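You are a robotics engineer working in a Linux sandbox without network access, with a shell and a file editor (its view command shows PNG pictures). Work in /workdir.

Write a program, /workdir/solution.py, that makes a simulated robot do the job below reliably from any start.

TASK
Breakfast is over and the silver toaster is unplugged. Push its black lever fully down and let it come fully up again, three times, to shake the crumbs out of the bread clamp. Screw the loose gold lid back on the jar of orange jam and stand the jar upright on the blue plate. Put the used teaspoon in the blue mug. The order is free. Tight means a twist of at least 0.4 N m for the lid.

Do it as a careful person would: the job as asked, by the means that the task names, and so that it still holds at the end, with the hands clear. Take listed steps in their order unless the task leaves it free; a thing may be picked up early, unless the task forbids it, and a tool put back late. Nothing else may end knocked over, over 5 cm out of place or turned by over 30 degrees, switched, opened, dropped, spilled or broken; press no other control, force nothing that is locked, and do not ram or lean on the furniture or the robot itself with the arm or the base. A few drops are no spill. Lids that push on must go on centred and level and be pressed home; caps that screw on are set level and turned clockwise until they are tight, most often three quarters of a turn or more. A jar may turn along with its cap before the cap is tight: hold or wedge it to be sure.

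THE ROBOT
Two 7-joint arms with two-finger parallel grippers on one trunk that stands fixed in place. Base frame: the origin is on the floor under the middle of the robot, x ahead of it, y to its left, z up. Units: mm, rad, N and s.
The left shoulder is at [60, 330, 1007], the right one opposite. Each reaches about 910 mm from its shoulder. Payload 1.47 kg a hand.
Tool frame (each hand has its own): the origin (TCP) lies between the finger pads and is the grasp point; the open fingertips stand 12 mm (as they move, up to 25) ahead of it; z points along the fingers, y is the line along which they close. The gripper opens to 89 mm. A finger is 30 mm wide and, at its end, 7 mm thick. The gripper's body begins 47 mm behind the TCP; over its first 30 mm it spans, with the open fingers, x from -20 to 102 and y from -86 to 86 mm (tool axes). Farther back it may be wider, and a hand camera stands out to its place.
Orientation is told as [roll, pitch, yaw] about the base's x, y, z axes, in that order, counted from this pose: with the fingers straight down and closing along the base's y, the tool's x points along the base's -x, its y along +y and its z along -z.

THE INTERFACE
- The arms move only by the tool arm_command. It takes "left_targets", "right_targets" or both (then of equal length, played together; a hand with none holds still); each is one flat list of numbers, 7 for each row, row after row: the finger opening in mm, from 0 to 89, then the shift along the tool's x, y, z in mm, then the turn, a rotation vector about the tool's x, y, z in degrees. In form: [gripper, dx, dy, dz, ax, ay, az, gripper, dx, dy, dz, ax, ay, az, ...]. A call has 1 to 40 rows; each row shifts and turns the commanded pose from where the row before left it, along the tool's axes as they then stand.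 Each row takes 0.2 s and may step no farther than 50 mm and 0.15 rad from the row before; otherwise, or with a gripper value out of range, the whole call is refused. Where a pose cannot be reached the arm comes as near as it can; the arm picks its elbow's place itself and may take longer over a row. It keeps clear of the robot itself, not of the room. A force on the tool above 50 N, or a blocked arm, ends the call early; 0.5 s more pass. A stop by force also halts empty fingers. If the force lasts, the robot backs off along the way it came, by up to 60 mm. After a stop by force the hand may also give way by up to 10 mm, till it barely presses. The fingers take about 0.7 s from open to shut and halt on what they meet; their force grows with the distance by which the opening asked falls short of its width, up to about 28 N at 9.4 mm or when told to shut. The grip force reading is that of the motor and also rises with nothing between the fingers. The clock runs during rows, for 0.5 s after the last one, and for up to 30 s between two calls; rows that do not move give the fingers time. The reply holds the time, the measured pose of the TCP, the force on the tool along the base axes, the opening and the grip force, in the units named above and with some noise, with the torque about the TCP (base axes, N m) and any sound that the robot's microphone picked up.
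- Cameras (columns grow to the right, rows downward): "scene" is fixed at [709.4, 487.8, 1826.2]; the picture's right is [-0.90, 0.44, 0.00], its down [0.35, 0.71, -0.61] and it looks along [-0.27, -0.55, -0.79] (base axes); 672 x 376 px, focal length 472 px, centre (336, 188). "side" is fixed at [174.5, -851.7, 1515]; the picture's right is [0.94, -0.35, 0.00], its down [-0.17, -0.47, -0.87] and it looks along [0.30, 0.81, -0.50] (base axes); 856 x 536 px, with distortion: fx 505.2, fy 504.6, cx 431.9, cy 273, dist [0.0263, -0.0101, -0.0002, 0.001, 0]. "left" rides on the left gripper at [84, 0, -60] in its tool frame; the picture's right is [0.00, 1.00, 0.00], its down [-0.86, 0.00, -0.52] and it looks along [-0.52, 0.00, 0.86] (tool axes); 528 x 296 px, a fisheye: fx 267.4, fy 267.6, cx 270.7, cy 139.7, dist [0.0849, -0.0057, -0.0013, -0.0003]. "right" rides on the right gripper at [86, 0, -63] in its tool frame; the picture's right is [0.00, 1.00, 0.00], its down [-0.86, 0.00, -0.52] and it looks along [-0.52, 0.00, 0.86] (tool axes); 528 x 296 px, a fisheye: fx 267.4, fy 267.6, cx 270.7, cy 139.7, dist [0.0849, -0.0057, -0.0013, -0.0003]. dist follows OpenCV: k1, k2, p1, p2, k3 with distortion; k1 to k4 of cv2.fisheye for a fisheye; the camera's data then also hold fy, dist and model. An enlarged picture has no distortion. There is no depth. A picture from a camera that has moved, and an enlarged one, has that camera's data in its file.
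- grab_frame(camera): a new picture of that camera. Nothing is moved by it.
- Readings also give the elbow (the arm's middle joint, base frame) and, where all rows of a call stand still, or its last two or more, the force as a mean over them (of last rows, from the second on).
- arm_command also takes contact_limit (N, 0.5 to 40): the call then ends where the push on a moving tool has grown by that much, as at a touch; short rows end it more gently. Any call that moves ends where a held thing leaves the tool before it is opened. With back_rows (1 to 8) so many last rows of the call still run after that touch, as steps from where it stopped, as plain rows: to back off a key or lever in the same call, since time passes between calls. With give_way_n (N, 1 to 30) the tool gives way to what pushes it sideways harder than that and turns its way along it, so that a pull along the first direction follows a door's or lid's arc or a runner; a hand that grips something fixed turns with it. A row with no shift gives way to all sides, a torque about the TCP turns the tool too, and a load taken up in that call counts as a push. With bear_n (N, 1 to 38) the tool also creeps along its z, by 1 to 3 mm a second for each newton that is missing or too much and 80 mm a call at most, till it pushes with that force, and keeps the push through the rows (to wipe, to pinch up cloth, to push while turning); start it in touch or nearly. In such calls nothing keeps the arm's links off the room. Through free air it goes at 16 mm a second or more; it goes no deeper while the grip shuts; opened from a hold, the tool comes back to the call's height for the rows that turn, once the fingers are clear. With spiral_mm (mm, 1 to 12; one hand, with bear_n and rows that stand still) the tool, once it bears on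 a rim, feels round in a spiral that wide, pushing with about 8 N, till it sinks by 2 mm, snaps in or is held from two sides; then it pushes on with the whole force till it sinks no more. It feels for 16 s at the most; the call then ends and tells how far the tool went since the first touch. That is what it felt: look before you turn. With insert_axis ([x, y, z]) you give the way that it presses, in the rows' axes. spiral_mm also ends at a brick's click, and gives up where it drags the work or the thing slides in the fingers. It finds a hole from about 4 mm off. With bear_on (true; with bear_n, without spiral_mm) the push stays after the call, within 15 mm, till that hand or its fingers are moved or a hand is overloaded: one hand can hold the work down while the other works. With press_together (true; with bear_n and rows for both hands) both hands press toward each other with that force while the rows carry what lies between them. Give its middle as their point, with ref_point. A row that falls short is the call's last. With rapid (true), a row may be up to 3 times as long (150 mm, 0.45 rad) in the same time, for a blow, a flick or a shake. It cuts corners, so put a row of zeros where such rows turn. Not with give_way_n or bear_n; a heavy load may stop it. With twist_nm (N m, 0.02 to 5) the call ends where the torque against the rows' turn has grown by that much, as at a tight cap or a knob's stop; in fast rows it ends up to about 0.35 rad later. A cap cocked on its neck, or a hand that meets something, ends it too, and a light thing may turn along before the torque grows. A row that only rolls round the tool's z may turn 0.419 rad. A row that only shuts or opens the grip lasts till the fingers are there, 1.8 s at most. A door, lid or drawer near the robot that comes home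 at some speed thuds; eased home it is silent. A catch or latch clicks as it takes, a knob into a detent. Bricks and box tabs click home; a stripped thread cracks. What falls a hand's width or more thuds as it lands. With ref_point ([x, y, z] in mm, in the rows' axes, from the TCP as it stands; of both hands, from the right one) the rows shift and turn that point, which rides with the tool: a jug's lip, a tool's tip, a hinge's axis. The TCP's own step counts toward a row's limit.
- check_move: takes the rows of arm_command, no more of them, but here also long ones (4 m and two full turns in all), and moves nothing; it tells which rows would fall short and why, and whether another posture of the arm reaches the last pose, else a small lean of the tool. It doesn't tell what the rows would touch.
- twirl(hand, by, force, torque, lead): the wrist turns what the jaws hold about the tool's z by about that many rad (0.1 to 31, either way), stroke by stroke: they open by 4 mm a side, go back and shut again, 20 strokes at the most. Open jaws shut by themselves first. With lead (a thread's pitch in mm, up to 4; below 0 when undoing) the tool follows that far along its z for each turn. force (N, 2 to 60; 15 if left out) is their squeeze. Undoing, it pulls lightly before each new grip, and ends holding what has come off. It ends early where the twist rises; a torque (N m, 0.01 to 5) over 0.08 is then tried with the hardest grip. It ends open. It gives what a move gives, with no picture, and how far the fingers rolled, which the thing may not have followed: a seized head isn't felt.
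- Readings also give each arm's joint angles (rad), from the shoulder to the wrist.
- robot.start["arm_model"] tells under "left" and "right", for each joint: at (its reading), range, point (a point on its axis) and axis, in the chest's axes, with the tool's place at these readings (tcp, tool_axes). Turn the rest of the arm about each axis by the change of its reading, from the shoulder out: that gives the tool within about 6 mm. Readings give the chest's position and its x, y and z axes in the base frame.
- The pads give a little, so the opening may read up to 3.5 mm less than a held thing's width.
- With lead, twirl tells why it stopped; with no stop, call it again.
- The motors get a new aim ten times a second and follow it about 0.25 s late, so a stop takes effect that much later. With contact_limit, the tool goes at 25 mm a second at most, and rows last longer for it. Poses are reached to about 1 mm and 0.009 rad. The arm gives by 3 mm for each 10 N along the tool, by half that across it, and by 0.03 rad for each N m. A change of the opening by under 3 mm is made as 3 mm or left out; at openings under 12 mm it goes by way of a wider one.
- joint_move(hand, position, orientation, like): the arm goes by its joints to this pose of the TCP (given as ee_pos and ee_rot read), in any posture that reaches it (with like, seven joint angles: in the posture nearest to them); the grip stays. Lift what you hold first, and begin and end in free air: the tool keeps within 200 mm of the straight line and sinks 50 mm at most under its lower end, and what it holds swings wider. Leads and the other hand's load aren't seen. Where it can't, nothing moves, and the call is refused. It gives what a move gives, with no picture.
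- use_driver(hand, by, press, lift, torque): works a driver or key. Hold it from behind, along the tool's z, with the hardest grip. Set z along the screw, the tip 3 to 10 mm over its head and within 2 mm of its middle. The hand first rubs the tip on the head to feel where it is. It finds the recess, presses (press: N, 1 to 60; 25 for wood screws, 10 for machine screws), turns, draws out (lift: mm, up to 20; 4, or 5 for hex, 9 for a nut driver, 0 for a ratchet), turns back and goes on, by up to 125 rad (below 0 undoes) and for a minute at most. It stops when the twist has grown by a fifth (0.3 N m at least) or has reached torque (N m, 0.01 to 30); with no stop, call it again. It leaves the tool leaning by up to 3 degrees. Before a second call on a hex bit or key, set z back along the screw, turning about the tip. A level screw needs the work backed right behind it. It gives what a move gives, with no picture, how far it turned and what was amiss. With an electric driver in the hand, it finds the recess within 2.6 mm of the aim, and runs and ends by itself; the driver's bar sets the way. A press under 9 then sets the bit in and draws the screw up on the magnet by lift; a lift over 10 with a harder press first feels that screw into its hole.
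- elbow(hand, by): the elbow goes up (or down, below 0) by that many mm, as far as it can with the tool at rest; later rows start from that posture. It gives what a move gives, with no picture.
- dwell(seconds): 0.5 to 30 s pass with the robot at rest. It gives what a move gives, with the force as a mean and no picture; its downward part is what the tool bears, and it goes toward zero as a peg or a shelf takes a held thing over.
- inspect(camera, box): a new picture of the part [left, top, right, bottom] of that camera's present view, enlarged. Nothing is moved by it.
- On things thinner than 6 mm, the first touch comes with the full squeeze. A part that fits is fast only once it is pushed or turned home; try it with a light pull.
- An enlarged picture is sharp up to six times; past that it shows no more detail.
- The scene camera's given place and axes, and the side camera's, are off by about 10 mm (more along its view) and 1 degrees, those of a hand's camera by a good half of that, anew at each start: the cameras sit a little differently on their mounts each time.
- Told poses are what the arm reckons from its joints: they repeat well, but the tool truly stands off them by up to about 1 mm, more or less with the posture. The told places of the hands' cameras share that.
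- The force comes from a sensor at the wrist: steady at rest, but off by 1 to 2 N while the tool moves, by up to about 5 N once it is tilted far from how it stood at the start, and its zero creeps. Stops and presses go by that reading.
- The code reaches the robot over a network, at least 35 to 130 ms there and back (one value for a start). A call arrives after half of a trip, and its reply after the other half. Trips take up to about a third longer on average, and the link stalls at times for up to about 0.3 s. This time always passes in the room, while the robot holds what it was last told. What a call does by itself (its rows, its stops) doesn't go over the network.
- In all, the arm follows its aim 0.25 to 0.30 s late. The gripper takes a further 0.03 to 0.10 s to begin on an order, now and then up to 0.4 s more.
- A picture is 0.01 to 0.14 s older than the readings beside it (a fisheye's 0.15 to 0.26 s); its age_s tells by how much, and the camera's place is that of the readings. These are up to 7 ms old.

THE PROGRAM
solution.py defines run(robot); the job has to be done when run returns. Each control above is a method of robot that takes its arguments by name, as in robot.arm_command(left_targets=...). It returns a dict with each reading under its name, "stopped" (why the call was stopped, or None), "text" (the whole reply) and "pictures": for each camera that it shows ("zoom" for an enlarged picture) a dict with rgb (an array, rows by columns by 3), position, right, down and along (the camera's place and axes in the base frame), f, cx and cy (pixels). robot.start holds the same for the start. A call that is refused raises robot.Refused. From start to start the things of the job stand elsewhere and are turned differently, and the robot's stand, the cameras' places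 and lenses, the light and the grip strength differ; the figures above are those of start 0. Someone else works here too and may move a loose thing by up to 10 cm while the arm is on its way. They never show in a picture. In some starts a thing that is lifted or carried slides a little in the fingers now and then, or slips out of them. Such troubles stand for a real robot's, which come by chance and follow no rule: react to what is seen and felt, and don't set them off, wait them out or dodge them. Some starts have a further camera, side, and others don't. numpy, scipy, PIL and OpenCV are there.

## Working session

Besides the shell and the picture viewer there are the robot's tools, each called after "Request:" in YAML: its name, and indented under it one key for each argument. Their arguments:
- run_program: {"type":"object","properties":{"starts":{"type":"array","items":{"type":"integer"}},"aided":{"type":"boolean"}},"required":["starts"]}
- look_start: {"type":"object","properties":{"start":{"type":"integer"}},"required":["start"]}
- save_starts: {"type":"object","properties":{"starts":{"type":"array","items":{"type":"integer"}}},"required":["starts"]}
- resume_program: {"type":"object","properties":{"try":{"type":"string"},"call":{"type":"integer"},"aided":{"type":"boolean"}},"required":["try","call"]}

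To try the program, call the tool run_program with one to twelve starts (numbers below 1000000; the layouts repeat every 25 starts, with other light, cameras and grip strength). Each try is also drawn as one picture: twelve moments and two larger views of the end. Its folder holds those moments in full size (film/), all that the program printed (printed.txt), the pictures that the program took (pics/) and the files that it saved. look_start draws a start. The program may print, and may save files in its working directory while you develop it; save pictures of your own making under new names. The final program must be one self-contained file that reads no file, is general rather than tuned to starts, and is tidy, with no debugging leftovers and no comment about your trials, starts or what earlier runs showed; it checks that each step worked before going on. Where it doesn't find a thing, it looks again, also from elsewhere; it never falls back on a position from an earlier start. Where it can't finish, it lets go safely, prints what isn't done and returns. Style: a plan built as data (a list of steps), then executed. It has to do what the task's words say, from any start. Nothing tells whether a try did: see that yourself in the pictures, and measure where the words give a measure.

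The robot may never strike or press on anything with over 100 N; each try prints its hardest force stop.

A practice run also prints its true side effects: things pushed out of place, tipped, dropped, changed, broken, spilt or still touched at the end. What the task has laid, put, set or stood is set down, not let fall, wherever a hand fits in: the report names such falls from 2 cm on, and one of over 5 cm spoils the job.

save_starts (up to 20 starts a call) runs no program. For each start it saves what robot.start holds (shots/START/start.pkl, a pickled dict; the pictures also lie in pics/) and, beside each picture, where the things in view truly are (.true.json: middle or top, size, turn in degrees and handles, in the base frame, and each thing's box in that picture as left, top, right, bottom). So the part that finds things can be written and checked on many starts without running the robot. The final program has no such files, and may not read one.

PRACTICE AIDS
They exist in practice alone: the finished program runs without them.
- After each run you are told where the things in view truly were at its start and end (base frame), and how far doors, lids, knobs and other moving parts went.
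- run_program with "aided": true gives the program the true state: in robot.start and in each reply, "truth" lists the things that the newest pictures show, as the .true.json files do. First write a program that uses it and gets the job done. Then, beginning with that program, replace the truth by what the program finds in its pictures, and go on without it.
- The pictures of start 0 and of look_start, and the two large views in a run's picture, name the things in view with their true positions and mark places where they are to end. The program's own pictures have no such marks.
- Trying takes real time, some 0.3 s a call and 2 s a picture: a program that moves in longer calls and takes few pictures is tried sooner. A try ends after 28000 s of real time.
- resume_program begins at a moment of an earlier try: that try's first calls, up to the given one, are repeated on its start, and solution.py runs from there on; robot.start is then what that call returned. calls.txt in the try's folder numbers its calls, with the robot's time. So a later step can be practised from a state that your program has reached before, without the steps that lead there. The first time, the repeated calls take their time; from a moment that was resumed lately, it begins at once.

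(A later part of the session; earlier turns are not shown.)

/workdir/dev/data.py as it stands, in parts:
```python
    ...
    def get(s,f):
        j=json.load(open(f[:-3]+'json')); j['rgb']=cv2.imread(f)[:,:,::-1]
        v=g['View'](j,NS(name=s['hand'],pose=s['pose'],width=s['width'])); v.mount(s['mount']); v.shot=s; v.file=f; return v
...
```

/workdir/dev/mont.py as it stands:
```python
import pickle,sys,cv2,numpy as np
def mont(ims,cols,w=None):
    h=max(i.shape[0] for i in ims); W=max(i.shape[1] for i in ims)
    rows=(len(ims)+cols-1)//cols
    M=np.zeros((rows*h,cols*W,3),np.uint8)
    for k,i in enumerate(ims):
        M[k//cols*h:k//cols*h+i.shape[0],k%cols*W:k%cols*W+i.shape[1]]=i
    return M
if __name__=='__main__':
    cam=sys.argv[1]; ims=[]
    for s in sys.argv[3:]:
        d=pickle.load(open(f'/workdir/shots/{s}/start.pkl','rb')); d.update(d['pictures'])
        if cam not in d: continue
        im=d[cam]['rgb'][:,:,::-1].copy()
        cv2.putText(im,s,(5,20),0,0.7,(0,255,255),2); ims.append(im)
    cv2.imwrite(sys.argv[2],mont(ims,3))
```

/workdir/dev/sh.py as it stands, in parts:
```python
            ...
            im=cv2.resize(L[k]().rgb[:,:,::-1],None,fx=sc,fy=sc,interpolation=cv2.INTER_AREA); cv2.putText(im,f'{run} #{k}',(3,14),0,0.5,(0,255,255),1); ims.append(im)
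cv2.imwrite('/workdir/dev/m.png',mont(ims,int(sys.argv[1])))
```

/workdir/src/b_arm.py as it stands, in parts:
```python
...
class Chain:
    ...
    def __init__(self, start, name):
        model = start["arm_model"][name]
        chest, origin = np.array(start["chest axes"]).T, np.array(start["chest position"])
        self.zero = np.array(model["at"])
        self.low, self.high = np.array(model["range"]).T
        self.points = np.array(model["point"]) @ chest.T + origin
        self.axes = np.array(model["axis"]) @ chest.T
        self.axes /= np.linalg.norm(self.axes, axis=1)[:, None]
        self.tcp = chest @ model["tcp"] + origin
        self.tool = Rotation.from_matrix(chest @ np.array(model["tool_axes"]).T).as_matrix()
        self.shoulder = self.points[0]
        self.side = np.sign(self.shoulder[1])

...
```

View /workdir/runs/049_start1008/film.png

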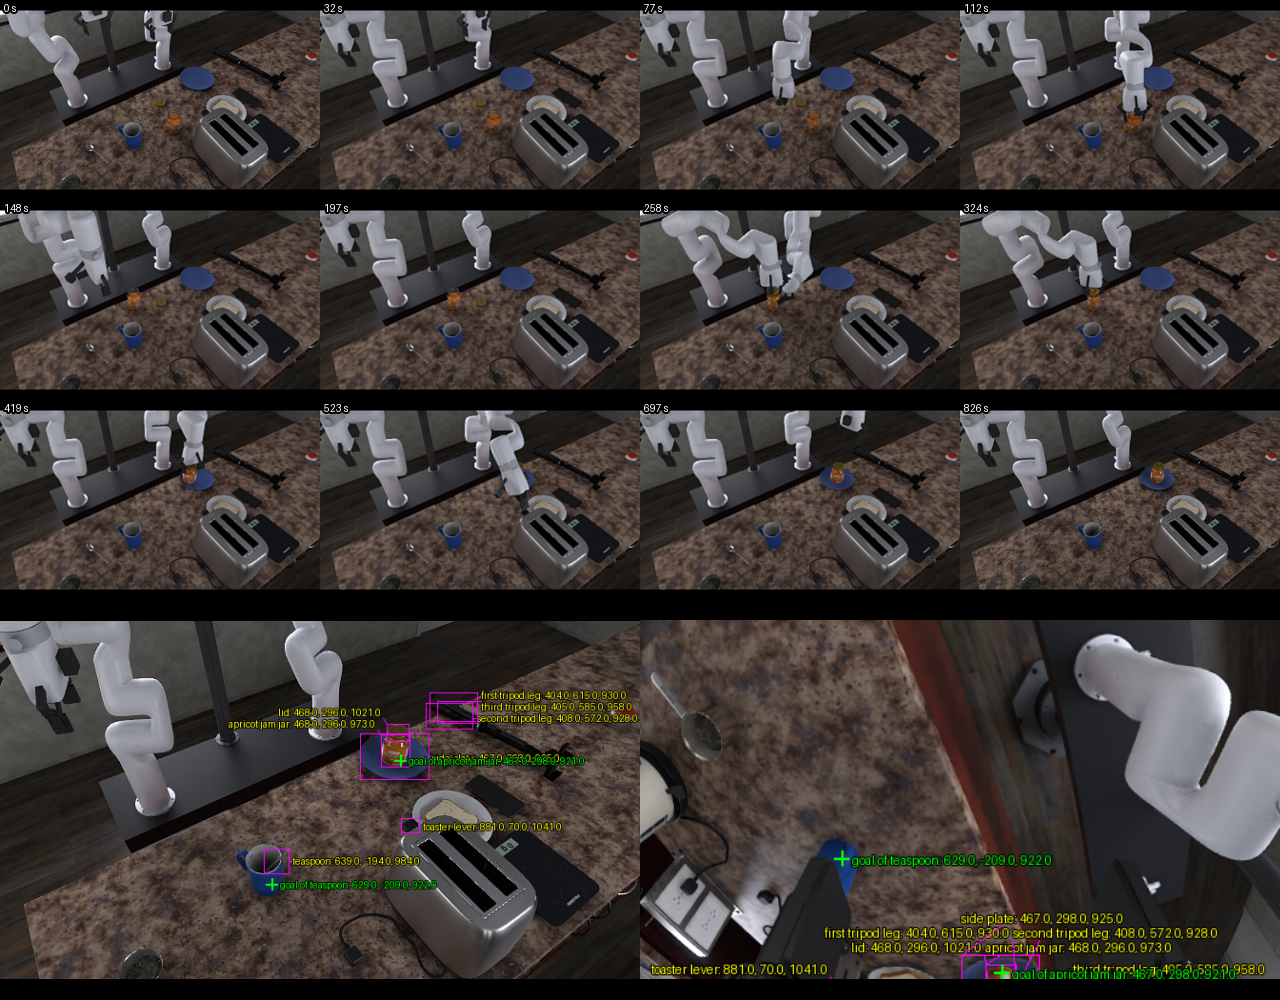

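```bash
cd /workdir/dev; cat > t_sb.py <<'E'
from data import *
# the close looks at the spoon, in order, for a clean run
ims=[]
for run in sys.argv[1:]:
    F=sorted(glob.glob(f'/workdir/runs/{run}/pics/*_zoom.png'),key=lambda f:int(os.path.basename(f).split('_')[0]))
    close=[f for f in F if json.load(open(f[:-3]+'json'))['position'][2]<1190]
    for f in close[-8:]:
        im=cv2.resize(cv2.imread(f),None,fx=0.3,fy=0.3,interpolation=cv2.INTER_AREA); cv2.putText(im,run[-4:]+' '+os.path.basename(f)[:-9],(3,14),0,0.5,(0,255,255),1); ims.append(im)
cv2.imwrite('/workdir/dev/m.png',mont(ims,8))
E
python t_sb.py 049_start1006 049_start1008 049_start1015
```

```text
(no output)
```

View /workdir/dev/m.png

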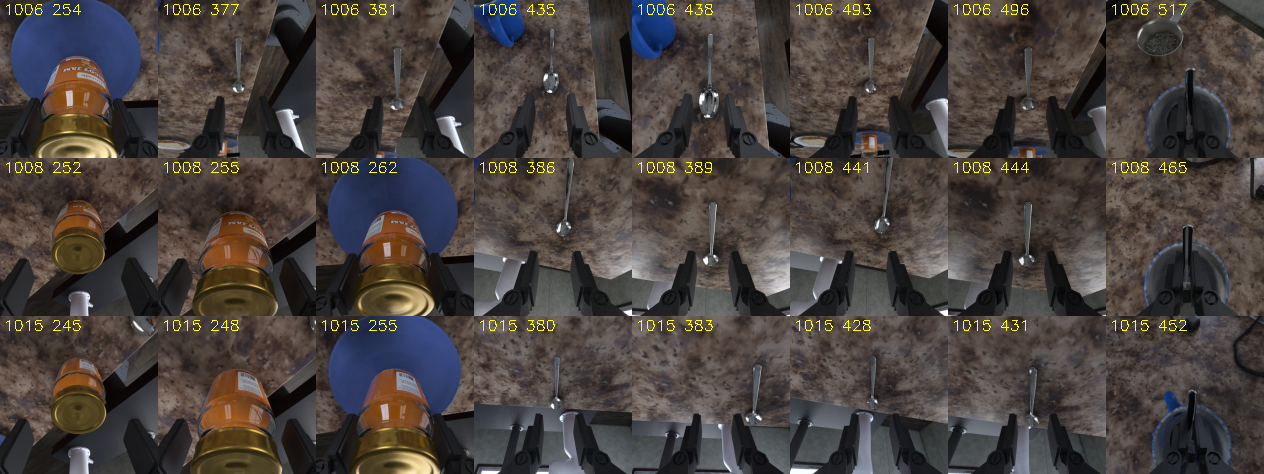

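Request:
run_program:
  starts: [1018,1019,1020,1021,1022,1023,1024,1025,1026,1027,1028,1029]

```text
start 1018: the program ran to its end; ended at 772 s after 427 calls; force stops 0; side effects: none; picture: runs/050_start1018/film.png
truly, at the start (base frame, mm): toaster lever middle [881.0, 120.0, 1041.0], slid to -0.0 (shut 0.0, open 76.0); apricot jam jar middle [802.0, -115.0, 966.0], turned -13.0 degrees; side plate top [516.0, 269.0, 921.0], turned -92.0 degrees; teaspoon middle [435.0, -170.0, 922.0], turned -172.0 degrees; mug blue top [711.0, 7.0, 922.0], turned 119.0 degrees; lid middle [500.0, 70.0, 922.0], turned -90.0 degrees; side plate middle [516.0, 269.0, 925.0], turned -92.0 degrees
truly, at the end (base frame, mm): toaster lever middle [881.0, 120.0, 1041.0], slid to -0.0 (shut 0.0, open 76.0); apricot jam jar middle [516.0, 270.0, 973.0], turned 37.0 degrees; side plate top [516.0, 269.0, 921.0], turned -93.0 degrees; teaspoon middle [725.0, 3.0, 982.0], turned 162.0 degrees; mug blue top [711.0, 7.0, 922.0], turned 120.0 degrees; lid middle [516.0, 270.0, 1021.0], turned 43.0 degrees; third tripod leg middle [405.0, 635.0, 958.0], turned to 2.7 degrees (shut 0.0, open 52.0); second tripod leg middle [408.0, 622.0, 928.0], turned to 2.2 degrees (shut 0.0, open 52.0); first tripod leg middle [404.0, 665.0, 930.0], turned to 7.7 degrees (shut 0.0, open 52.0); side plate middle [516.0, 269.0, 925.0], turned -93.0 degrees
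truly, parts that move: toaster lever slides from 0 (shut) to 76 (open) mm: -0 at the start, -0 to 76 on the way, -0 at the end; third tripod leg turns from 0 (shut) to 52 (open) degrees: 2.7 at the start, 2.7 to 2.7 on the way, 2.7 at the end; second tripod leg turns from 0 (shut) to 52 (open) degrees: 2.2 at the start, 2.2 to 2.2 on the way, 2.2 at the end; first tripod leg turns from 0 (shut) to 52 (open) degrees: 7.7 at the start, 7.7 to 7.7 on the way, 7.7 at the end; kettle switch turns from 0 (shut) to 14 (open) degrees: 0 at the start, 0 to 0 on the way, 0 at the end; kettle lid turns from 0 (shut) to 82 (open) degrees: -0 at the start, -0 to -0 on the way, -0 at the end; toaster browning dial turns from 0 (shut) to 250 (open) degrees: 100 at the start, 100 to 100 on the way, 100 at the end; toaster cancel button slides from 0 (shut) to 2 (open) mm: -0 at the start, -0 to -0 on the way, -0 at the end
The job is done.

start 1019: the program ran to its end; ended at 753 s after 418 calls; force stops 0; side effects: none; picture: runs/050_start1019/film.png
truly, at the start (base frame, mm): toaster lever middle [881.0, 70.0, 1041.0], slid to -0.0 (shut 0.0, open 76.0); apricot jam jar middle [786.0, -187.0, 966.0], turned -62.0 degrees; side plate top [468.0, 228.0, 921.0], turned 176.0 degrees; teaspoon middle [516.0, -101.0, 922.0], turned -97.0 degrees; mug blue top [555.0, -370.0, 922.0], turned 179.0 degrees; side plate middle [468.0, 228.0, 925.0], turned 176.0 degrees; lid middle [500.0, 20.0, 922.0], turned -90.0 degrees; mug middle [537.0, -370.0, 962.0], turned 179.0 degrees
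truly, at the end (base frame, mm): toaster lever middle [881.0, 70.0, 1041.0], slid to -0.0 (shut 0.0, open 76.0); apricot jam jar middle [470.0, 228.0, 973.0], turned -14.0 degrees; side plate top [468.0, 228.0, 921.0], turned 176.0 degrees; teaspoon middle [564.0, -382.0, 982.0], turned 130.0 degrees; mug blue top [555.0, -370.0, 922.0], turned 179.0 degrees; lid middle [470.0, 228.0, 1021.0], turned 54.0 degrees; third tripod leg middle [405.0, 585.0, 958.0], turned to 2.7 degrees (shut 0.0, open 52.0); second tripod leg middle [408.0, 572.0, 928.0], turned to 2.2 degrees (shut 0.0, open 52.0); first tripod leg middle [404.0, 615.0, 930.0], turned to 7.7 degrees (shut 0.0, open 52.0); mug middle [537.0, -370.0, 962.0], turned 179.0 degrees; side plate middle [468.0, 228.0, 925.0], turned 176.0 degrees
truly, parts that move: toaster lever slides from 0 (shut) to 76 (open) mm: -0 at the start, -0 to 76 on the way, -0 at the end; third tripod leg turns from 0 (shut) to 52 (open) degrees: 2.7 at the start, 2.7 to 2.7 on the way, 2.7 at the end; second tripod leg turns from 0 (shut) to 52 (open) degrees: 2.2 at the start, 2.2 to 2.2 on the way, 2.2 at the end; first tripod leg turns from 0 (shut) to 52 (open) degrees: 7.7 at the start, 7.7 to 7.7 on the way, 7.7 at the end; kettle lid turns from 0 (shut) to 82 (open) degrees: -0 at the start, -0 to -0 on the way, -0 at the end; kettle switch turns from 0 (shut) to 14 (open) degrees: 0 at the start, 0 to 0 on the way, 0 at the end; toaster browning dial turns from 0 (shut) to 250 (open) degrees: 100 at the start, 100 to 100 on the way, 100 at the end; toaster cancel button slides from 0 (shut) to 2 (open) mm: -0 at the start, -0 to -0 on the way, -0 at the end
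The job is done.

start 1020: the program ran to its end; ended at 757 s after 410 calls; force stops 0; side effects: none; picture: runs/050_start1020/film.png
truly, at the start (base frame, mm): toaster lever middle [881.0, 70.0, 1041.0], slid to -0.0 (shut 0.0, open 76.0); apricot jam jar middle [671.0, -54.0, 966.0], turned -109.0 degrees; side plate top [473.0, 271.0, 921.0], turned -119.0 degrees; teaspoon middle [409.0, -20.0, 922.0], turned -99.0 degrees; mug blue top [437.0, -393.0, 922.0], turned 126.0 degrees; lid middle [500.0, 20.0, 922.0], turned -90.0 degrees; mug middle [426.0, -379.0, 962.0], turned 126.0 degrees; side plate middle [473.0, 271.0, 925.0], turned -119.0 degrees
truly, at the end (base frame, mm): toaster lever middle [881.0, 70.0, 1041.0], slid to -0.0 (shut 0.0, open 76.0); apricot jam jar middle [474.0, 270.0, 973.0], turned -86.0 degrees; side plate top [473.0, 271.0, 921.0], turned -119.0 degrees; teaspoon middle [439.0, -408.0, 982.0], turned 86.0 degrees; mug blue top [437.0, -393.0, 922.0], turned 126.0 degrees; lid middle [474.0, 270.0, 1021.0], turned -136.0 degrees; mug middle [426.0, -379.0, 962.0], turned 126.0 degrees; third tripod leg middle [405.0, 585.0, 958.0], turned to 2.7 degrees (shut 0.0, open 52.0); second tripod leg middle [408.0, 572.0, 928.0], turned to 2.2 degrees (shut 0.0, open 52.0); first tripod leg middle [404.0, 615.0, 930.0], turned to 7.7 degrees (shut 0.0, open 52.0); side plate middle [473.0, 271.0, 925.0], turned -119.0 degrees
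truly, parts that move: toaster lever slides from 0 (shut) to 76 (open) mm: -0 at the start, -0 to 76 on the way, -0 at the end; third tripod leg turns from 0 (shut) to 52 (open) degrees: 2.7 at the start, 2.7 to 2.7 on the way, 2.7 at the end; second tripod leg turns from 0 (shut) to 52 (open) degrees: 2.2 at the start, 2.2 to 2.2 on the way, 2.2 at the end; first tripod leg turns from 0 (shut) to 52 (open) degrees: 7.7 at the start, 7.7 to 7.7 on the way, 7.7 at the end; kettle lid turns from 0 (shut) to 82 (open) degrees: -0 at the start, -0 to -0 on the way, -0 at the end; kettle switch turns from 0 (shut) to 14 (open) degrees: 0 at the start, 0 to 0 on the way, 0 at the end; toaster browning dial turns from 0 (shut) to 250 (open) degrees: 100 at the start, 100 to 100 on the way, 100 at the end; toaster cancel button slides from 0 (shut) to 2 (open) mm: -0 at the start, -0 to -0 on the way, -0 at the end
The job is done.

start 1021: the program ran to its end; ended at 787 s after 437 calls; force stops 0; side effects: none; picture: runs/050_start1021/film.png
truly, at the start (base frame, mm): toaster lever middle [831.0, 70.0, 1041.0], slid to -0.0 (shut 0.0, open 76.0); apricot jam jar middle [716.0, -80.0, 966.0], turned -154.0 degrees; side plate top [431.0, 353.0, 921.0], turned -109.0 degrees; teaspoon middle [619.0, -113.0, 922.0], turned 76.0 degrees; mug blue top [487.0, -144.0, 922.0], turned 78.0 degrees; mug middle [491.0, -127.0, 962.0], turned 78.0 degrees; lid middle [450.0, 20.0, 922.0], turned -90.0 degrees; side plate middle [431.0, 353.0, 925.0], turned -109.0 degrees
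truly, at the end (base frame, mm): toaster lever middle [831.0, 70.0, 1041.0], slid to -0.0 (shut 0.0, open 76.0); apricot jam jar middle [433.0, 354.0, 973.0], turned -85.0 degrees; side plate top [431.0, 353.0, 921.0], turned -109.0 degrees; teaspoon middle [494.0, -154.0, 982.0], turned 101.0 degrees; mug blue top [487.0, -144.0, 922.0], turned 78.0 degrees; lid middle [433.0, 354.0, 1021.0], turned 94.0 degrees; third tripod leg middle [355.0, 585.0, 958.0], turned to 2.7 degrees (shut 0.0, open 52.0); second tripod leg middle [358.0, 572.0, 928.0], turned to 2.2 degrees (shut 0.0, open 52.0); side plate middle [431.0, 353.0, 925.0], turned -109.0 degrees; first tripod leg middle [354.0, 615.0, 930.0], turned to 7.7 degrees (shut 0.0, open 52.0); phone tripod middle [541.0, 610.0, 948.0], turned 97.0 degrees
truly, parts that move: toaster lever slides from 0 (shut) to 76 (open) mm: -0 at the start, -0 to 76 on the way, -0 at the end; third tripod leg turns from 0 (shut) to 52 (open) degrees: 2.7 at the start, 2.7 to 2.7 on the way, 2.7 at the end; second tripod leg turns from 0 (shut) to 52 (open) degrees: 2.2 at the start, 2.2 to 2.2 on the way, 2.2 at the end; first tripod leg turns from 0 (shut) to 52 (open) degrees: 7.7 at the start, 7.7 to 7.7 on the way, 7.7 at the end; kettle switch turns from 0 (shut) to 14 (open) degrees: 0 at the start, 0 to 0 on the way, 0 at the end; toaster browning dial turns from 0 (shut) to 250 (open) degrees: 100 at the start, 100 to 100 on the way, 100 at the end; kettle lid turns from 0 (shut) to 82 (open) degrees: -0 at the start, -0 to -0 on the way, -0 at the end; toaster cancel button slides from 0 (shut) to 2 (open) mm: -0 at the start, -0 to -0 on the way, -0 at the end
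Setback: the spoon is not seen where it was
The job is done.

start 1022: the program ran to its end; ended at 771 s after 407 calls; force stops 0; side effects: none; picture: runs/050_start1022/film.png
truly, at the start (base frame, mm): toaster lever middle [881.0, 70.0, 1041.0], slid to -0.0 (shut 0.0, open 76.0); apricot jam jar middle [694.0, 75.0, 966.0], turned -13.0 degrees; side plate top [483.0, 218.0, 921.0], turned 72.0 degrees; teaspoon middle [514.0, -154.0, 922.0], turned 85.0 degrees; mug blue top [765.0, -291.0, 922.0], turned -178.0 degrees; side plate middle [483.0, 218.0, 925.0], turned 72.0 degrees; lid middle [500.0, 20.0, 922.0], turned -90.0 degrees
truly, at the end (base frame, mm): toaster lever middle [881.0, 70.0, 1041.0], slid to -0.0 (shut 0.0, open 76.0); apricot jam jar middle [484.0, 219.0, 973.0], turned 4.0 degrees; side plate top [483.0, 218.0, 921.0], turned 72.0 degrees; teaspoon middle [776.0, -304.0, 983.0], turned 137.0 degrees; mug blue top [765.0, -291.0, 922.0], turned -178.0 degrees; third tripod leg middle [405.0, 585.0, 958.0], turned to 2.7 degrees (shut 0.0, open 52.0); lid middle [484.0, 219.0, 1021.0], turned 44.0 degrees; second tripod leg middle [408.0, 572.0, 928.0], turned to 2.2 degrees (shut 0.0, open 52.0); first tripod leg middle [404.0, 615.0, 930.0], turned to 7.7 degrees (shut 0.0, open 52.0)
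truly, parts that move: toaster lever slides from 0 (shut) to 76 (open) mm: -0 at the start, -0 to 76 on the way, -0 at the end; third tripod leg turns from 0 (shut) to 52 (open) degrees: 2.7 at the start, 2.7 to 2.7 on the way, 2.7 at the end; second tripod leg turns from 0 (shut) to 52 (open) degrees: 2.2 at the start, 2.2 to 2.2 on the way, 2.2 at the end; first tripod leg turns from 0 (shut) to 52 (open) degrees: 7.7 at the start, 7.7 to 7.7 on the way, 7.7 at the end; kettle lid turns from 0 (shut) to 82 (open) degrees: -0 at the start, -0 to -0 on the way, -0 at the end; kettle switch turns from 0 (shut) to 14 (open) degrees: 0 at the start, 0 to 0 on the way, 0 at the end; toaster browning dial turns from 0 (shut) to 250 (open) degrees: 100 at the start, 100 to 100 on the way, 100 at the end; toaster cancel button slides from 0 (shut) to 2 (open) mm: -0 at the start, -0 to -0 on the way, -0 at the end
The job is done.

start 1023: the program ran to its end; ended at 717 s after 393 calls; force stops 0; side effects: none; picture: runs/050_start1023/film.png
truly, at the start (base frame, mm): toaster lever middle [881.0, 70.0, 1041.0], slid to -0.0 (shut 0.0, open 76.0); apricot jam jar middle [670.0, 11.0, 966.0], turned 99.0 degrees; side plate top [478.0, 204.0, 921.0], turned 143.0 degrees; teaspoon middle [558.0, -221.0, 922.0], turned -83.0 degrees; mug blue top [754.0, -155.0, 922.0], turned -141.0 degrees; lid middle [500.0, 20.0, 922.0], turned -90.0 degrees; side plate middle [478.0, 204.0, 925.0], turned 143.0 degrees
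truly, at the end (base frame, mm): toaster lever middle [881.0, 70.0, 1041.0], slid to -0.0 (shut 0.0, open 76.0); apricot jam jar middle [479.0, 203.0, 973.0], turned 109.0 degrees; side plate top [478.0, 204.0, 921.0], turned 143.0 degrees; teaspoon middle [760.0, -142.0, 982.0], turned -125.0 degrees; third tripod leg middle [405.0, 585.0, 958.0], turned to 2.7 degrees (shut 0.0, open 52.0); lid middle [479.0, 203.0, 1021.0], turned 92.0 degrees; second tripod leg middle [408.0, 572.0, 928.0], turned to 2.2 degrees (shut 0.0, open 52.0); first tripod leg middle [404.0, 615.0, 930.0], turned to 7.7 degrees (shut 0.0, open 52.0)
truly, parts that move: toaster lever slides from 0 (shut) to 76 (open) mm: -0 at the start, -0 to 76 on the way, -0 at the end; third tripod leg turns from 0 (shut) to 52 (open) degrees: 2.7 at the start, 2.7 to 2.7 on the way, 2.7 at the end; second tripod leg turns from 0 (shut) to 52 (open) degrees: 2.2 at the start, 2.2 to 2.2 on the way, 2.2 at the end; first tripod leg turns from 0 (shut) to 52 (open) degrees: 7.7 at the start, 7.7 to 7.7 on the way, 7.7 at the end; kettle lid turns from 0 (shut) to 82 (open) degrees: -0 at the start, -0 to -0 on the way, -0 at the end; kettle switch turns from 0 (shut) to 14 (open) degrees: 0 at the start, 0 to 0 on the way, 0 at the end; toaster browning dial turns from 0 (shut) to 250 (open) degrees: 100 at the start, 100 to 100 on the way, 100 at the end; toaster cancel button slides from 0 (shut) to 2 (open) mm: -0 at the start, -0 to -0 on the way, -0 at the end
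The job is done.

start 1024: the program ran to its end; ended at 748 s after 397 calls; force stops 0; side effects: none; picture: runs/050_start1024/film.png
truly, at the start (base frame, mm): toaster lever middle [831.0, 70.0, 1041.0], slid to -0.0 (shut 0.0, open 76.0); apricot jam jar middle [654.0, 35.0, 966.0], turned -106.0 degrees; side plate top [459.0, 240.0, 921.0], turned 95.0 degrees; teaspoon middle [418.0, -139.0, 922.0], turned -49.0 degrees; mug blue top [498.0, -331.0, 922.0], turned 174.0 degrees; lid middle [450.0, 20.0, 922.0], turned -90.0 degrees; side plate middle [459.0, 240.0, 925.0], turned 95.0 degrees; mug middle [480.0, -329.0, 962.0], turned 174.0 degrees
truly, at the end (base frame, mm): toaster lever middle [831.0, 70.0, 1041.0], slid to -0.0 (shut 0.0, open 76.0); apricot jam jar middle [462.0, 239.0, 973.0], turned -92.0 degrees; side plate top [459.0, 240.0, 921.0], turned 95.0 degrees; teaspoon middle [506.0, -319.0, 982.0], turned -154.0 degrees; mug blue top [498.0, -331.0, 922.0], turned 174.0 degrees; lid middle [462.0, 239.0, 1021.0], turned -46.0 degrees; third tripod leg middle [355.0, 585.0, 958.0], turned to 2.7 degrees (shut 0.0, open 52.0); second tripod leg middle [358.0, 572.0, 928.0], turned to 2.2 degrees (shut 0.0, open 52.0); mug middle [480.0, -329.0, 962.0], turned 174.0 degrees; first tripod leg middle [354.0, 615.0, 930.0], turned to 7.7 degrees (shut 0.0, open 52.0); side plate middle [459.0, 240.0, 925.0], turned 95.0 degrees; phone tripod middle [541.0, 610.0, 948.0], turned 97.0 degrees
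truly, parts that move: toaster lever slides from 0 (shut) to 76 (open) mm: -0 at the start, -0 to 76 on the way, -0 at the end; third tripod leg turns from 0 (shut) to 52 (open) degrees: 2.7 at the start, 2.7 to 2.7 on the way, 2.7 at the end; second tripod leg turns from 0 (shut) to 52 (open) degrees: 2.2 at the start, 2.2 to 2.2 on the way, 2.2 at the end; first tripod leg turns from 0 (shut) to 52 (open) degrees: 7.7 at the start, 7.7 to 7.7 on the way, 7.7 at the end; kettle switch turns from 0 (shut) to 14 (open) degrees: 0 at the start, 0 to 0 on the way, 0 at the end; toaster browning dial turns from 0 (shut) to 250 (open) degrees: 100 at the start, 100 to 100 on the way, 100 at the end; kettle lid turns from 0 (shut) to 82 (open) degrees: -0 at the start, -0 to -0 on the way, -0 at the end; toaster cancel button slides from 0 (shut) to 2 (open) mm: -0 at the start, -0 to -0 on the way, -0 at the end
The job is done.

start 1025: the program ran to its end; ended at 780 s after 423 calls; force stops 0; side effects: none; picture: runs/050_start1025/film.png
truly, at the start (base frame, mm): toaster lever middle [881.0, 70.0, 1041.0], slid to -0.0 (shut 0.0, open 76.0); apricot jam jar middle [552.0, -107.0, 966.0], turned 132.0 degrees; side plate top [470.0, 205.0, 921.0], turned -168.0 degrees; teaspoon middle [430.0, -412.0, 922.0], turned -80.0 degrees; mug blue top [713.0, -156.0, 922.0], turned 72.0 degrees; third tripod leg middle [405.0, 585.0, 958.0], turned to 2.7 degrees (shut 0.0, open 52.0); second tripod leg middle [408.0, 572.0, 928.0], turned to 2.2 degrees (shut 0.0, open 52.0); first tripod leg middle [404.0, 615.0, 930.0], turned to 7.7 degrees (shut 0.0, open 52.0); phone tripod middle [591.0, 610.0, 948.0], turned 97.0 degrees
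truly, at the end (base frame, mm): toaster lever middle [881.0, 70.0, 1041.0], slid to -0.0 (shut 0.0, open 76.0); apricot jam jar middle [469.0, 203.0, 973.0], turned 156.0 degrees; side plate top [470.0, 205.0, 921.0], turned -168.0 degrees; teaspoon middle [727.0, -145.0, 985.0], turned -99.0 degrees; mug blue top [713.0, -156.0, 922.0], turned 72.0 degrees; third tripod leg middle [405.0, 585.0, 958.0], turned to 2.7 degrees (shut 0.0, open 52.0); lid middle [469.0, 203.0, 1021.0], turned 30.0 degrees; second tripod leg middle [408.0, 572.0, 928.0], turned to 2.2 degrees (shut 0.0, open 52.0); first tripod leg middle [404.0, 615.0, 930.0], turned to 7.7 degrees (shut 0.0, open 52.0)
truly, parts that move: toaster lever slides from 0 (shut) to 76 (open) mm: -0 at the start, -0 to 76 on the way, -0 at the end; third tripod leg turns from 0 (shut) to 52 (open) degrees: 2.7 at the start, 2.7 to 2.7 on the way, 2.7 at the end; second tripod leg turns from 0 (shut) to 52 (open) degrees: 2.2 at the start, 2.2 to 2.2 on the way, 2.2 at the end; first tripod leg turns from 0 (shut) to 52 (open) degrees: 7.7 at the start, 7.7 to 7.7 on the way, 7.7 at the end; kettle lid turns from 0 (shut) to 82 (open) degrees: -0 at the start, -0 to -0 on the way, -0 at the end; kettle switch turns from 0 (shut) to 14 (open) degrees: 0 at the start, 0 to 0 on the way, 0 at the end; toaster browning dial turns from 0 (shut) to 250 (open) degrees: 100 at the start, 100 to 100 on the way, 100 at the end; toaster cancel button slides from 0 (shut) to 2 (open) mm: -0 at the start, -0 to -0 on the way, -0 at the end
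Setback: the right arm was stopped: stopped in row 8 (right hand): the held thing left the tool; the commanded pose is now the measured one
The job is done.

start 1026: the program ran to its end; ended at 769 s after 406 calls; force stops 0; side effects: none; picture: runs/050_start1026/film.png
truly, at the start (base frame, mm): toaster lever middle [931.0, 120.0, 1041.0], slid to -0.0 (shut 0.0, open 76.0); apricot jam jar middle [691.0, 77.0, 966.0], turned -175.0 degrees; side plate top [524.0, 479.0, 921.0], turned -82.0 degrees; teaspoon middle [536.0, -97.0, 922.0], turned -64.0 degrees; mug blue top [617.0, -400.0, 922.0], turned -126.0 degrees; lid middle [550.0, 70.0, 922.0], turned -90.0 degrees
truly, at the end (base frame, mm): toaster lever middle [931.0, 120.0, 1041.0], slid to -0.0 (shut 0.0, open 76.0); apricot jam jar middle [525.0, 478.0, 973.0], turned -136.0 degrees; side plate top [524.0, 479.0, 921.0], turned -82.0 degrees; teaspoon middle [628.0, -392.0, 982.0], turned -146.0 degrees; mug blue top [617.0, -400.0, 922.0], turned -126.0 degrees; lid middle [525.0, 478.0, 1021.0], turned 77.0 degrees; third tripod leg middle [455.0, 635.0, 958.0], turned to 2.7 degrees (shut 0.0, open 52.0); side plate middle [524.0, 479.0, 925.0], turned -82.0 degrees; second tripod leg middle [458.0, 622.0, 928.0], turned to 2.2 degrees (shut 0.0, open 52.0); first tripod leg middle [454.0, 665.0, 930.0], turned to 7.7 degrees (shut 0.0, open 52.0)
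truly, parts that move: toaster lever slides from 0 (shut) to 76 (open) mm: -0 at the start, -0 to 76 on the way, -0 at the end; third tripod leg turns from 0 (shut) to 52 (open) degrees: 2.7 at the start, 2.7 to 2.7 on the way, 2.7 at the end; second tripod leg turns from 0 (shut) to 52 (open) degrees: 2.2 at the start, 2.2 to 2.2 on the way, 2.2 at the end; first tripod leg turns from 0 (shut) to 52 (open) degrees: 7.7 at the start, 7.7 to 7.7 on the way, 7.7 at the end; kettle switch turns from 0 (shut) to 14 (open) degrees: 0 at the start, 0 to 0 on the way, 0 at the end; kettle lid turns from 0 (shut) to 82 (open) degrees: -0 at the start, -0 to -0 on the way, -0 at the end; toaster browning dial turns from 0 (shut) to 250 (open) degrees: 100 at the start, 100 to 100 on the way, 100 at the end; toaster cancel button slides from 0 (shut) to 2 (open) mm: -0 at the start, -0 to -0 on the way, -0 at the end
The job is done.

start 1027: the program ran to its end; ended at 735 s after 398 calls; force stops 0; side effects: side plate was pushed out of place; picture: runs/050_start1027/film.png
truly, at the start (base frame, mm): toaster lever middle [831.0, 20.0, 1041.0], slid to -0.0 (shut 0.0, open 76.0); apricot jam jar middle [617.0, -96.0, 966.0], turned 20.0 degrees; side plate top [415.0, 163.0, 921.0], turned -13.0 degrees; teaspoon middle [462.0, -287.0, 922.0], turned 91.0 degrees; mug blue top [466.0, -477.0, 922.0], turned -139.0 degrees; third tripod leg middle [355.0, 535.0, 958.0], turned to 2.7 degrees (shut 0.0, open 52.0); first tripod leg middle [354.0, 565.0, 930.0], turned to 7.7 degrees (shut 0.0, open 52.0); second tripod leg middle [358.0, 522.0, 928.0], turned to 2.2 degrees (shut 0.0, open 52.0); phone tripod middle [541.0, 560.0, 948.0], turned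 97.0 degrees; tripod extension middle [590.0, 565.0, 951.0], slid to 0.0 (shut 0.0, open 150.0); tripod thumb screw middle [678.0, 604.0, 956.0], turned to 0.0 degrees (shut 0.0, open 120.0); phone clamp jaw middle [714.0, 580.0, 991.0], slid to -0.0 (shut 0.0, open 28.0); lid middle [450.0, -30.0, 922.0], turned -90.0 degrees; mug middle [452.0, -489.0, 962.0], turned -139.0 degrees; tripod head middle [703.0, 578.0, 947.0], turned to 85.0 degrees (shut 0.0, open 85.0)
truly, at the end (base frame, mm): toaster lever middle [831.0, 20.0, 1041.0], slid to -0.0 (shut 0.0, open 76.0); apricot jam jar middle [369.0, 208.0, 973.0], turned 39.0 degrees; side plate top [369.0, 208.0, 921.0], turned -5.0 degrees; teaspoon middle [471.0, -491.0, 982.0], turned 117.0 degrees; mug blue top [466.0, -477.0, 922.0], turned -139.0 degrees; third tripod leg middle [355.0, 535.0, 958.0], turned to 2.7 degrees (shut 0.0, open 52.0); lid middle [369.0, 208.0, 1021.0], turned 29.0 degrees; mug middle [452.0, -489.0, 962.0], turned -139.0 degrees; second tripod leg middle [358.0, 522.0, 928.0], turned to 2.2 degrees (shut 0.0, open 52.0); first tripod leg middle [354.0, 565.0, 930.0], turned to 7.7 degrees (shut 0.0, open 52.0); phone tripod middle [541.0, 560.0, 948.0], turned 97.0 degrees; side plate middle [369.0, 208.0, 925.0], turned -5.0 degrees
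truly, parts that move: toaster lever slides from 0 (shut) to 76 (open) mm: -0 at the start, -0 to 76 on the way, -0 at the end; third tripod leg turns from 0 (shut) to 52 (open) degrees: 2.7 at the start, 2.7 to 2.7 on the way, 2.7 at the end; first tripod leg turns from 0 (shut) to 52 (open) degrees: 7.7 at the start, 7.7 to 7.7 on the way, 7.7 at the end; second tripod leg turns from 0 (shut) to 52 (open) degrees: 2.2 at the start, 2.2 to 2.2 on the way, 2.2 at the end; tripod extension slides from 0 (shut) to 150 (open) mm: 0 at the start, 0 to 0 on the way, 0 at the end; tripod thumb screw turns from 0 (shut) to 120 (open) degrees: 0 at the start, 0 to 0 on the way, 0 at the end; phone clamp jaw slides from 0 (shut) to 28 (open) mm: -0 at the start, -0 to -0 on the way, -0 at the end; tripod head turns from 0 (shut) to 85 (open) degrees: 85 at the start, 85 to 85 on the way, 85 at the end
Setback: the plate is not seen where it was
The job is done.

start 1028: the program ran to its end; ended at 642 s after 345 calls; force stops 0; side effects: none; picture: runs/050_start1028/film.png
truly, at the start (base frame, mm): toaster lever middle [881.0, 70.0, 1041.0], slid to -0.0 (shut 0.0, open 76.0); apricot jam jar middle [464.0, 134.0, 966.0], turned -179.0 degrees; side plate top [491.0, 312.0, 921.0], turned 88.0 degrees; teaspoon middle [682.0, -100.0, 922.0], turned 78.0 degrees; mug blue top [472.0, -186.0, 922.0], turned -176.0 degrees; side plate middle [491.0, 312.0, 925.0], turned 88.0 degrees; mug middle [454.0, -187.0, 962.0], turned -176.0 degrees; lid middle [500.0, 20.0, 922.0], turned -90.0 degrees
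truly, at the end (base frame, mm): toaster lever middle [881.0, 70.0, 1041.0], slid to -0.0 (shut 0.0, open 76.0); apricot jam jar middle [492.0, 312.0, 973.0], turned -158.0 degrees; side plate top [491.0, 312.0, 921.0], turned 88.0 degrees; teaspoon middle [480.0, -198.0, 982.0], turned 110.0 degrees; mug blue top [472.0, -186.0, 922.0], turned -176.0 degrees; lid middle [492.0, 312.0, 1021.0], turned -154.0 degrees; third tripod leg middle [405.0, 585.0, 958.0], turned to 2.7 degrees (shut 0.0, open 52.0); second tripod leg middle [408.0, 572.0, 928.0], turned to 2.2 degrees (shut 0.0, open 52.0); first tripod leg middle [404.0, 615.0, 930.0], turned to 7.7 degrees (shut 0.0, open 52.0); side plate middle [491.0, 312.0, 925.0], turned 88.0 degrees; mug middle [454.0, -187.0, 962.0], turned -176.0 degrees
truly, parts that move: toaster lever slides from 0 (shut) to 76 (open) mm: -0 at the start, -0 to 76 on the way, -0 at the end; third tripod leg turns from 0 (shut) to 52 (open) degrees: 2.7 at the start, 2.7 to 2.7 on the way, 2.7 at the end; second tripod leg turns from 0 (shut) to 52 (open) degrees: 2.2 at the start, 2.2 to 2.2 on the way, 2.2 at the end; first tripod leg turns from 0 (shut) to 52 (open) degrees: 7.7 at the start, 7.7 to 7.7 on the way, 7.7 at the end; kettle lid turns from 0 (shut) to 82 (open) degrees: -0 at the start, -0 to -0 on the way, -0 at the end; kettle switch turns from 0 (shut) to 14 (open) degrees: 0 at the start, 0 to 0 on the way, 0 at the end; toaster browning dial turns from 0 (shut) to 250 (open) degrees: 100 at the start, 100 to 100 on the way, 100 at the end; toaster cancel button slides from 0 (shut) to 2 (open) mm: -0 at the start, -0 to -0 on the way, -0 at the end
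The job is done.

start 1029: the program ran to its end; ended at 653 s after 355 calls; force stops 0; side effects: none; picture: runs/050_start1029/film.png
truly, at the start (base frame, mm): toaster lever middle [831.0, 120.0, 1041.0], slid to -0.0 (shut 0.0, open 76.0); apricot jam jar middle [556.0, -75.0, 966.0], turned -38.0 degrees; side plate top [421.0, 359.0, 921.0], turned -83.0 degrees; teaspoon middle [468.0, -240.0, 922.0], turned 147.0 degrees; mug blue top [738.0, -223.0, 922.0], turned -89.0 degrees; lid middle [450.0, 70.0, 922.0], turned -90.0 degrees; side plate middle [421.0, 359.0, 925.0], turned -83.0 degrees
truly, at the end (base frame, mm): toaster lever middle [831.0, 120.0, 1041.0], slid to -0.0 (shut 0.0, open 76.0); apricot jam jar middle [423.0, 358.0, 973.0], turned 5.0 degrees; side plate top [421.0, 359.0, 921.0], turned -83.0 degrees; teaspoon middle [752.0, -233.0, 983.0], turned 142.0 degrees; mug blue top [738.0, -223.0, 922.0], turned -89.0 degrees; lid middle [423.0, 358.0, 1021.0], turned 54.0 degrees; side plate middle [421.0, 359.0, 925.0], turned -83.0 degrees; third tripod leg middle [355.0, 635.0, 958.0], turned to 2.7 degrees (shut 0.0, open 52.0); second tripod leg middle [358.0, 622.0, 928.0], turned to 2.2 degrees (shut 0.0, open 52.0); first tripod leg middle [354.0, 665.0, 930.0], turned to 7.7 degrees (shut 0.0, open 52.0)
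truly, parts that move: toaster lever slides from 0 (shut) to 76 (open) mm: -0 at the start, -0 to 76 on the way, -0 at the end; third tripod leg turns from 0 (shut) to 52 (open) degrees: 2.7 at the start, 2.7 to 2.7 on the way, 2.7 at the end; second tripod leg turns from 0 (shut) to 52 (open) degrees: 2.2 at the start, 2.2 to 2.2 on the way, 2.2 at the end; first tripod leg turns from 0 (shut) to 52 (open) degrees: 7.7 at the start, 7.7 to 7.7 on the way, 7.7 at the end; kettle switch turns from 0 (shut) to 14 (open) degrees: 0 at the start, 0 to 0 on the way, 0 at the end; kettle lid turns from 0 (shut) to 82 (open) degrees: -0 at the start, -0 to -0 on the way, -0 at the end; toaster browning dial turns from 0 (shut) to 250 (open) degrees: 100 at the start, 100 to 100 on the way, 100 at the end; toaster cancel button slides from 0 (shut) to 2 (open) mm: -0 at the start, -0 to -0 on the way, -0 at the end
The job is done.
```

View /workdir/runs/050_start1027/film.png

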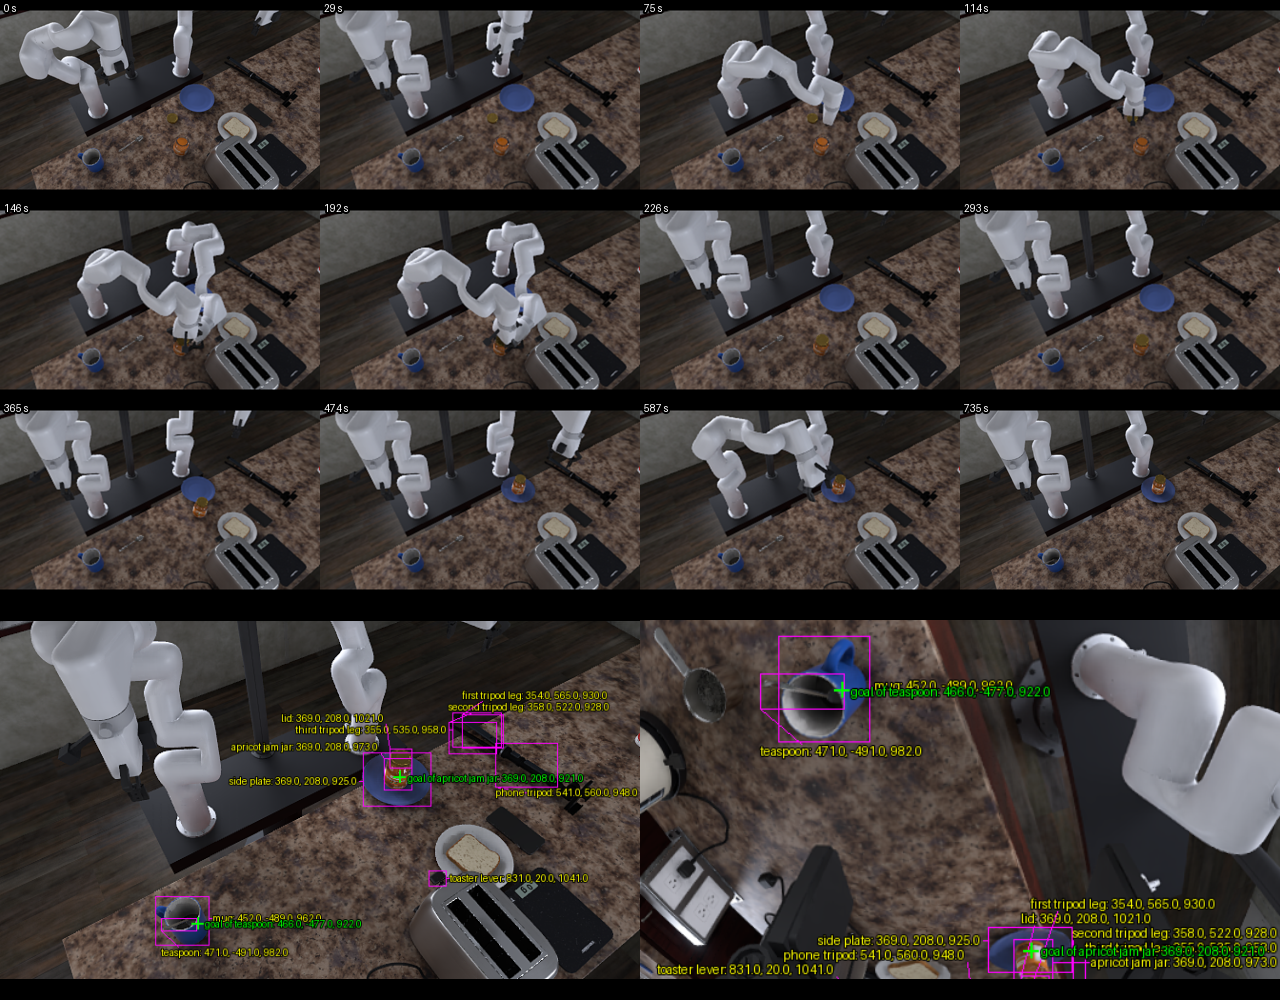

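```bash
cd /workdir/dev; cat > t_all.py <<'E'
from data import *
run=sys.argv[1]; lo,hi=int(sys.argv[2]),int(sys.argv[3]); ims=[]
F=sorted(glob.glob(f'/workdir/runs/{run}/pics/*_zoom.png'),key=lambda f:int(os.path.basename(f).split('_')[0]))
for f in F:
    n=int(os.path.basename(f).split('_')[0]); j=json.load(open(f[:-3]+'json'))
    if lo<=n<=hi: print(n,np.round(j['position']),end=' | ')
E
python t_all.py 050_start1027 0 330; echo; ls ../runs/050_start1027/film
```

```text
4 [ 313.  -59. 1343.] | 8 [ 321. -294. 1343.] | 12 [ 519. -346. 1273.] | 15 [ 633. -299. 1360.] | 19 [ 590.   -5. 1361.] | 24 [ 314.   60. 1344.] | 27 [ 322.  293. 1344.] | 31 [ 521.  346. 1274.] | 34 [ 635.  300. 1362.] | 38 [ 592.    5. 1362.] | 58 [ 518.  -83. 1110.] | 61 [ 517.  -82. 1056.] | 65 [ 517.  -82. 1001.] | 75 [ 595.   64. 1119.] | 78 [ 604.  -10. 1092.] | 82 [ 609.  -35. 1065.] | 144 [ 313.  -60. 1343.] | 147 [ 322. -293. 1343.] | 151 [ 519. -346. 1273.] | 154 [ 634. -300. 1361.] | 157 [ 590.   -5. 1360.] | 162 [ 314.   60. 1344.] | 165 [ 322.  294. 1344.] | 168 [ 521.  346. 1274.] | 172 [ 635.  300. 1362.] | 175 [ 592.    6. 1362.] | 182 [ 633. -110. 1188.] | 185 [ 647. -121. 1137.] | 189 [ 662. -132. 1086.] | 195 [ 469.  139. 1118.] | 205 [ 286.  -87. 1342.] | 208 [ 303. -324. 1342.] | 212 [ 467. -392. 1273.] | 215 [ 603. -358. 1361.] | 218 [ 563.  -65. 1361.] | 222 [ 287.   88. 1344.] | 226 [ 305.  325. 1344.] | 229 [ 468.  393. 1274.] | 232 [ 604.  359. 1362.] | 235 [ 564.   64. 1362.] | 242 [ 573.   83. 1169.] | 245 [ 572.   82. 1114.] | 248 [ 573.   82. 1060.] | 254 [ 450.  176. 1093.] | 264 [ 286.  -87. 1342.] | 267 [ 303. -325. 1342.] | 271 [ 466. -393. 1273.] | 274 [ 602. -359. 1360.] | 277 [ 563.  -63. 1360.] | 281 [ 287.   88. 1344.] | 284 [ 305.  325. 1344.] | 288 [ 468.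  393. 1274.] | 291 [ 604.  360. 1362.] | 294 [ 564.   64. 1362.] | 301 [ 545.  -65. 1268.] | 312 [ 545.  -66. 1267.] | 323 [ 545.  -65. 1266.] | 
00_0s.png
01_29s.png
02_75s.png
03_114s.png
04_146s.png
05_192s.png
06_226s.png
07_293s.png
08_365s.png
09_474s.png
10_587s.png
11_735s.png
```

```bash
cd /workdir/dev; cat > t_p.py <<'E'
from data import *
run=sys.argv[1]; ims=[]; sc=float(os.environ.get('SC',0.55))
for n in sys.argv[3].split(','):
    f=f'/workdir/runs/{run}/pics/{int(n):03d}_zoom.png'
    im=cv2.resize(cv2.imread(f),None,fx=sc,fy=sc,interpolation=cv2.INTER_AREA); cv2.putText(im,n,(3,14),0,0.5,(0,255,255),1); ims.append(im)
cv2.imwrite('/workdir/dev/m.png',mont(ims,int(sys.argv[2])))
E
python t_p.py 050_start1027 4 165,182,189,195,226,242,248,254; awk '$2>255 && $2<350' ../runs/050_start1027/calls.txt | tr '\n' ';'
```

```text
135 258.2 s joint_move;136 259.1 s arm_command;137 259.1 s inspect;138 260.6 s joint_move;139 261.5 s arm_command;140 261.6 s inspect;141 267.4 s joint_move;142 268.2 s arm_command;143 268.3 s inspect;144 271.0 s joint_move;145 271.9 s arm_command;146 272.0 s inspect;147 273.4 s joint_move;148 274.3 s arm_command;149 274.4 s inspect;150 276.8 s joint_move;151 293.5 s arm_command;152 296.9 s joint_move;153 298.4 s arm_command;154 300.0 s arm_command;155 300.1 s inspect;156 303.6 s arm_command;157 304.4 s arm_command;158 304.5 s inspect;159 308.2 s arm_command;160 309.0 s arm_command;161 309.1 s inspect;162 310.4 s arm_command;163 312.0 s arm_command;164 320.8 s arm_command;165 322.3 s arm_command;166 323.4 s arm_command;167 323.5 s inspect;168 324.3 s arm_command;169 325.6 s arm_command;170 326.6 s arm_command;171 328.1 s arm_command;172 330.6 s joint_move;173 331.4 s arm_command;174 336.5 s joint_move;175 337.3 s arm_command;176 337.4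 s inspect;177 339.1 s joint_move;178 339.9 s arm_command;179 340.0 s inspect;180 345.7 s joint_move;181 346.6 s arm_command;182 346.7 s inspect;183 349.3 s joint_move;
```

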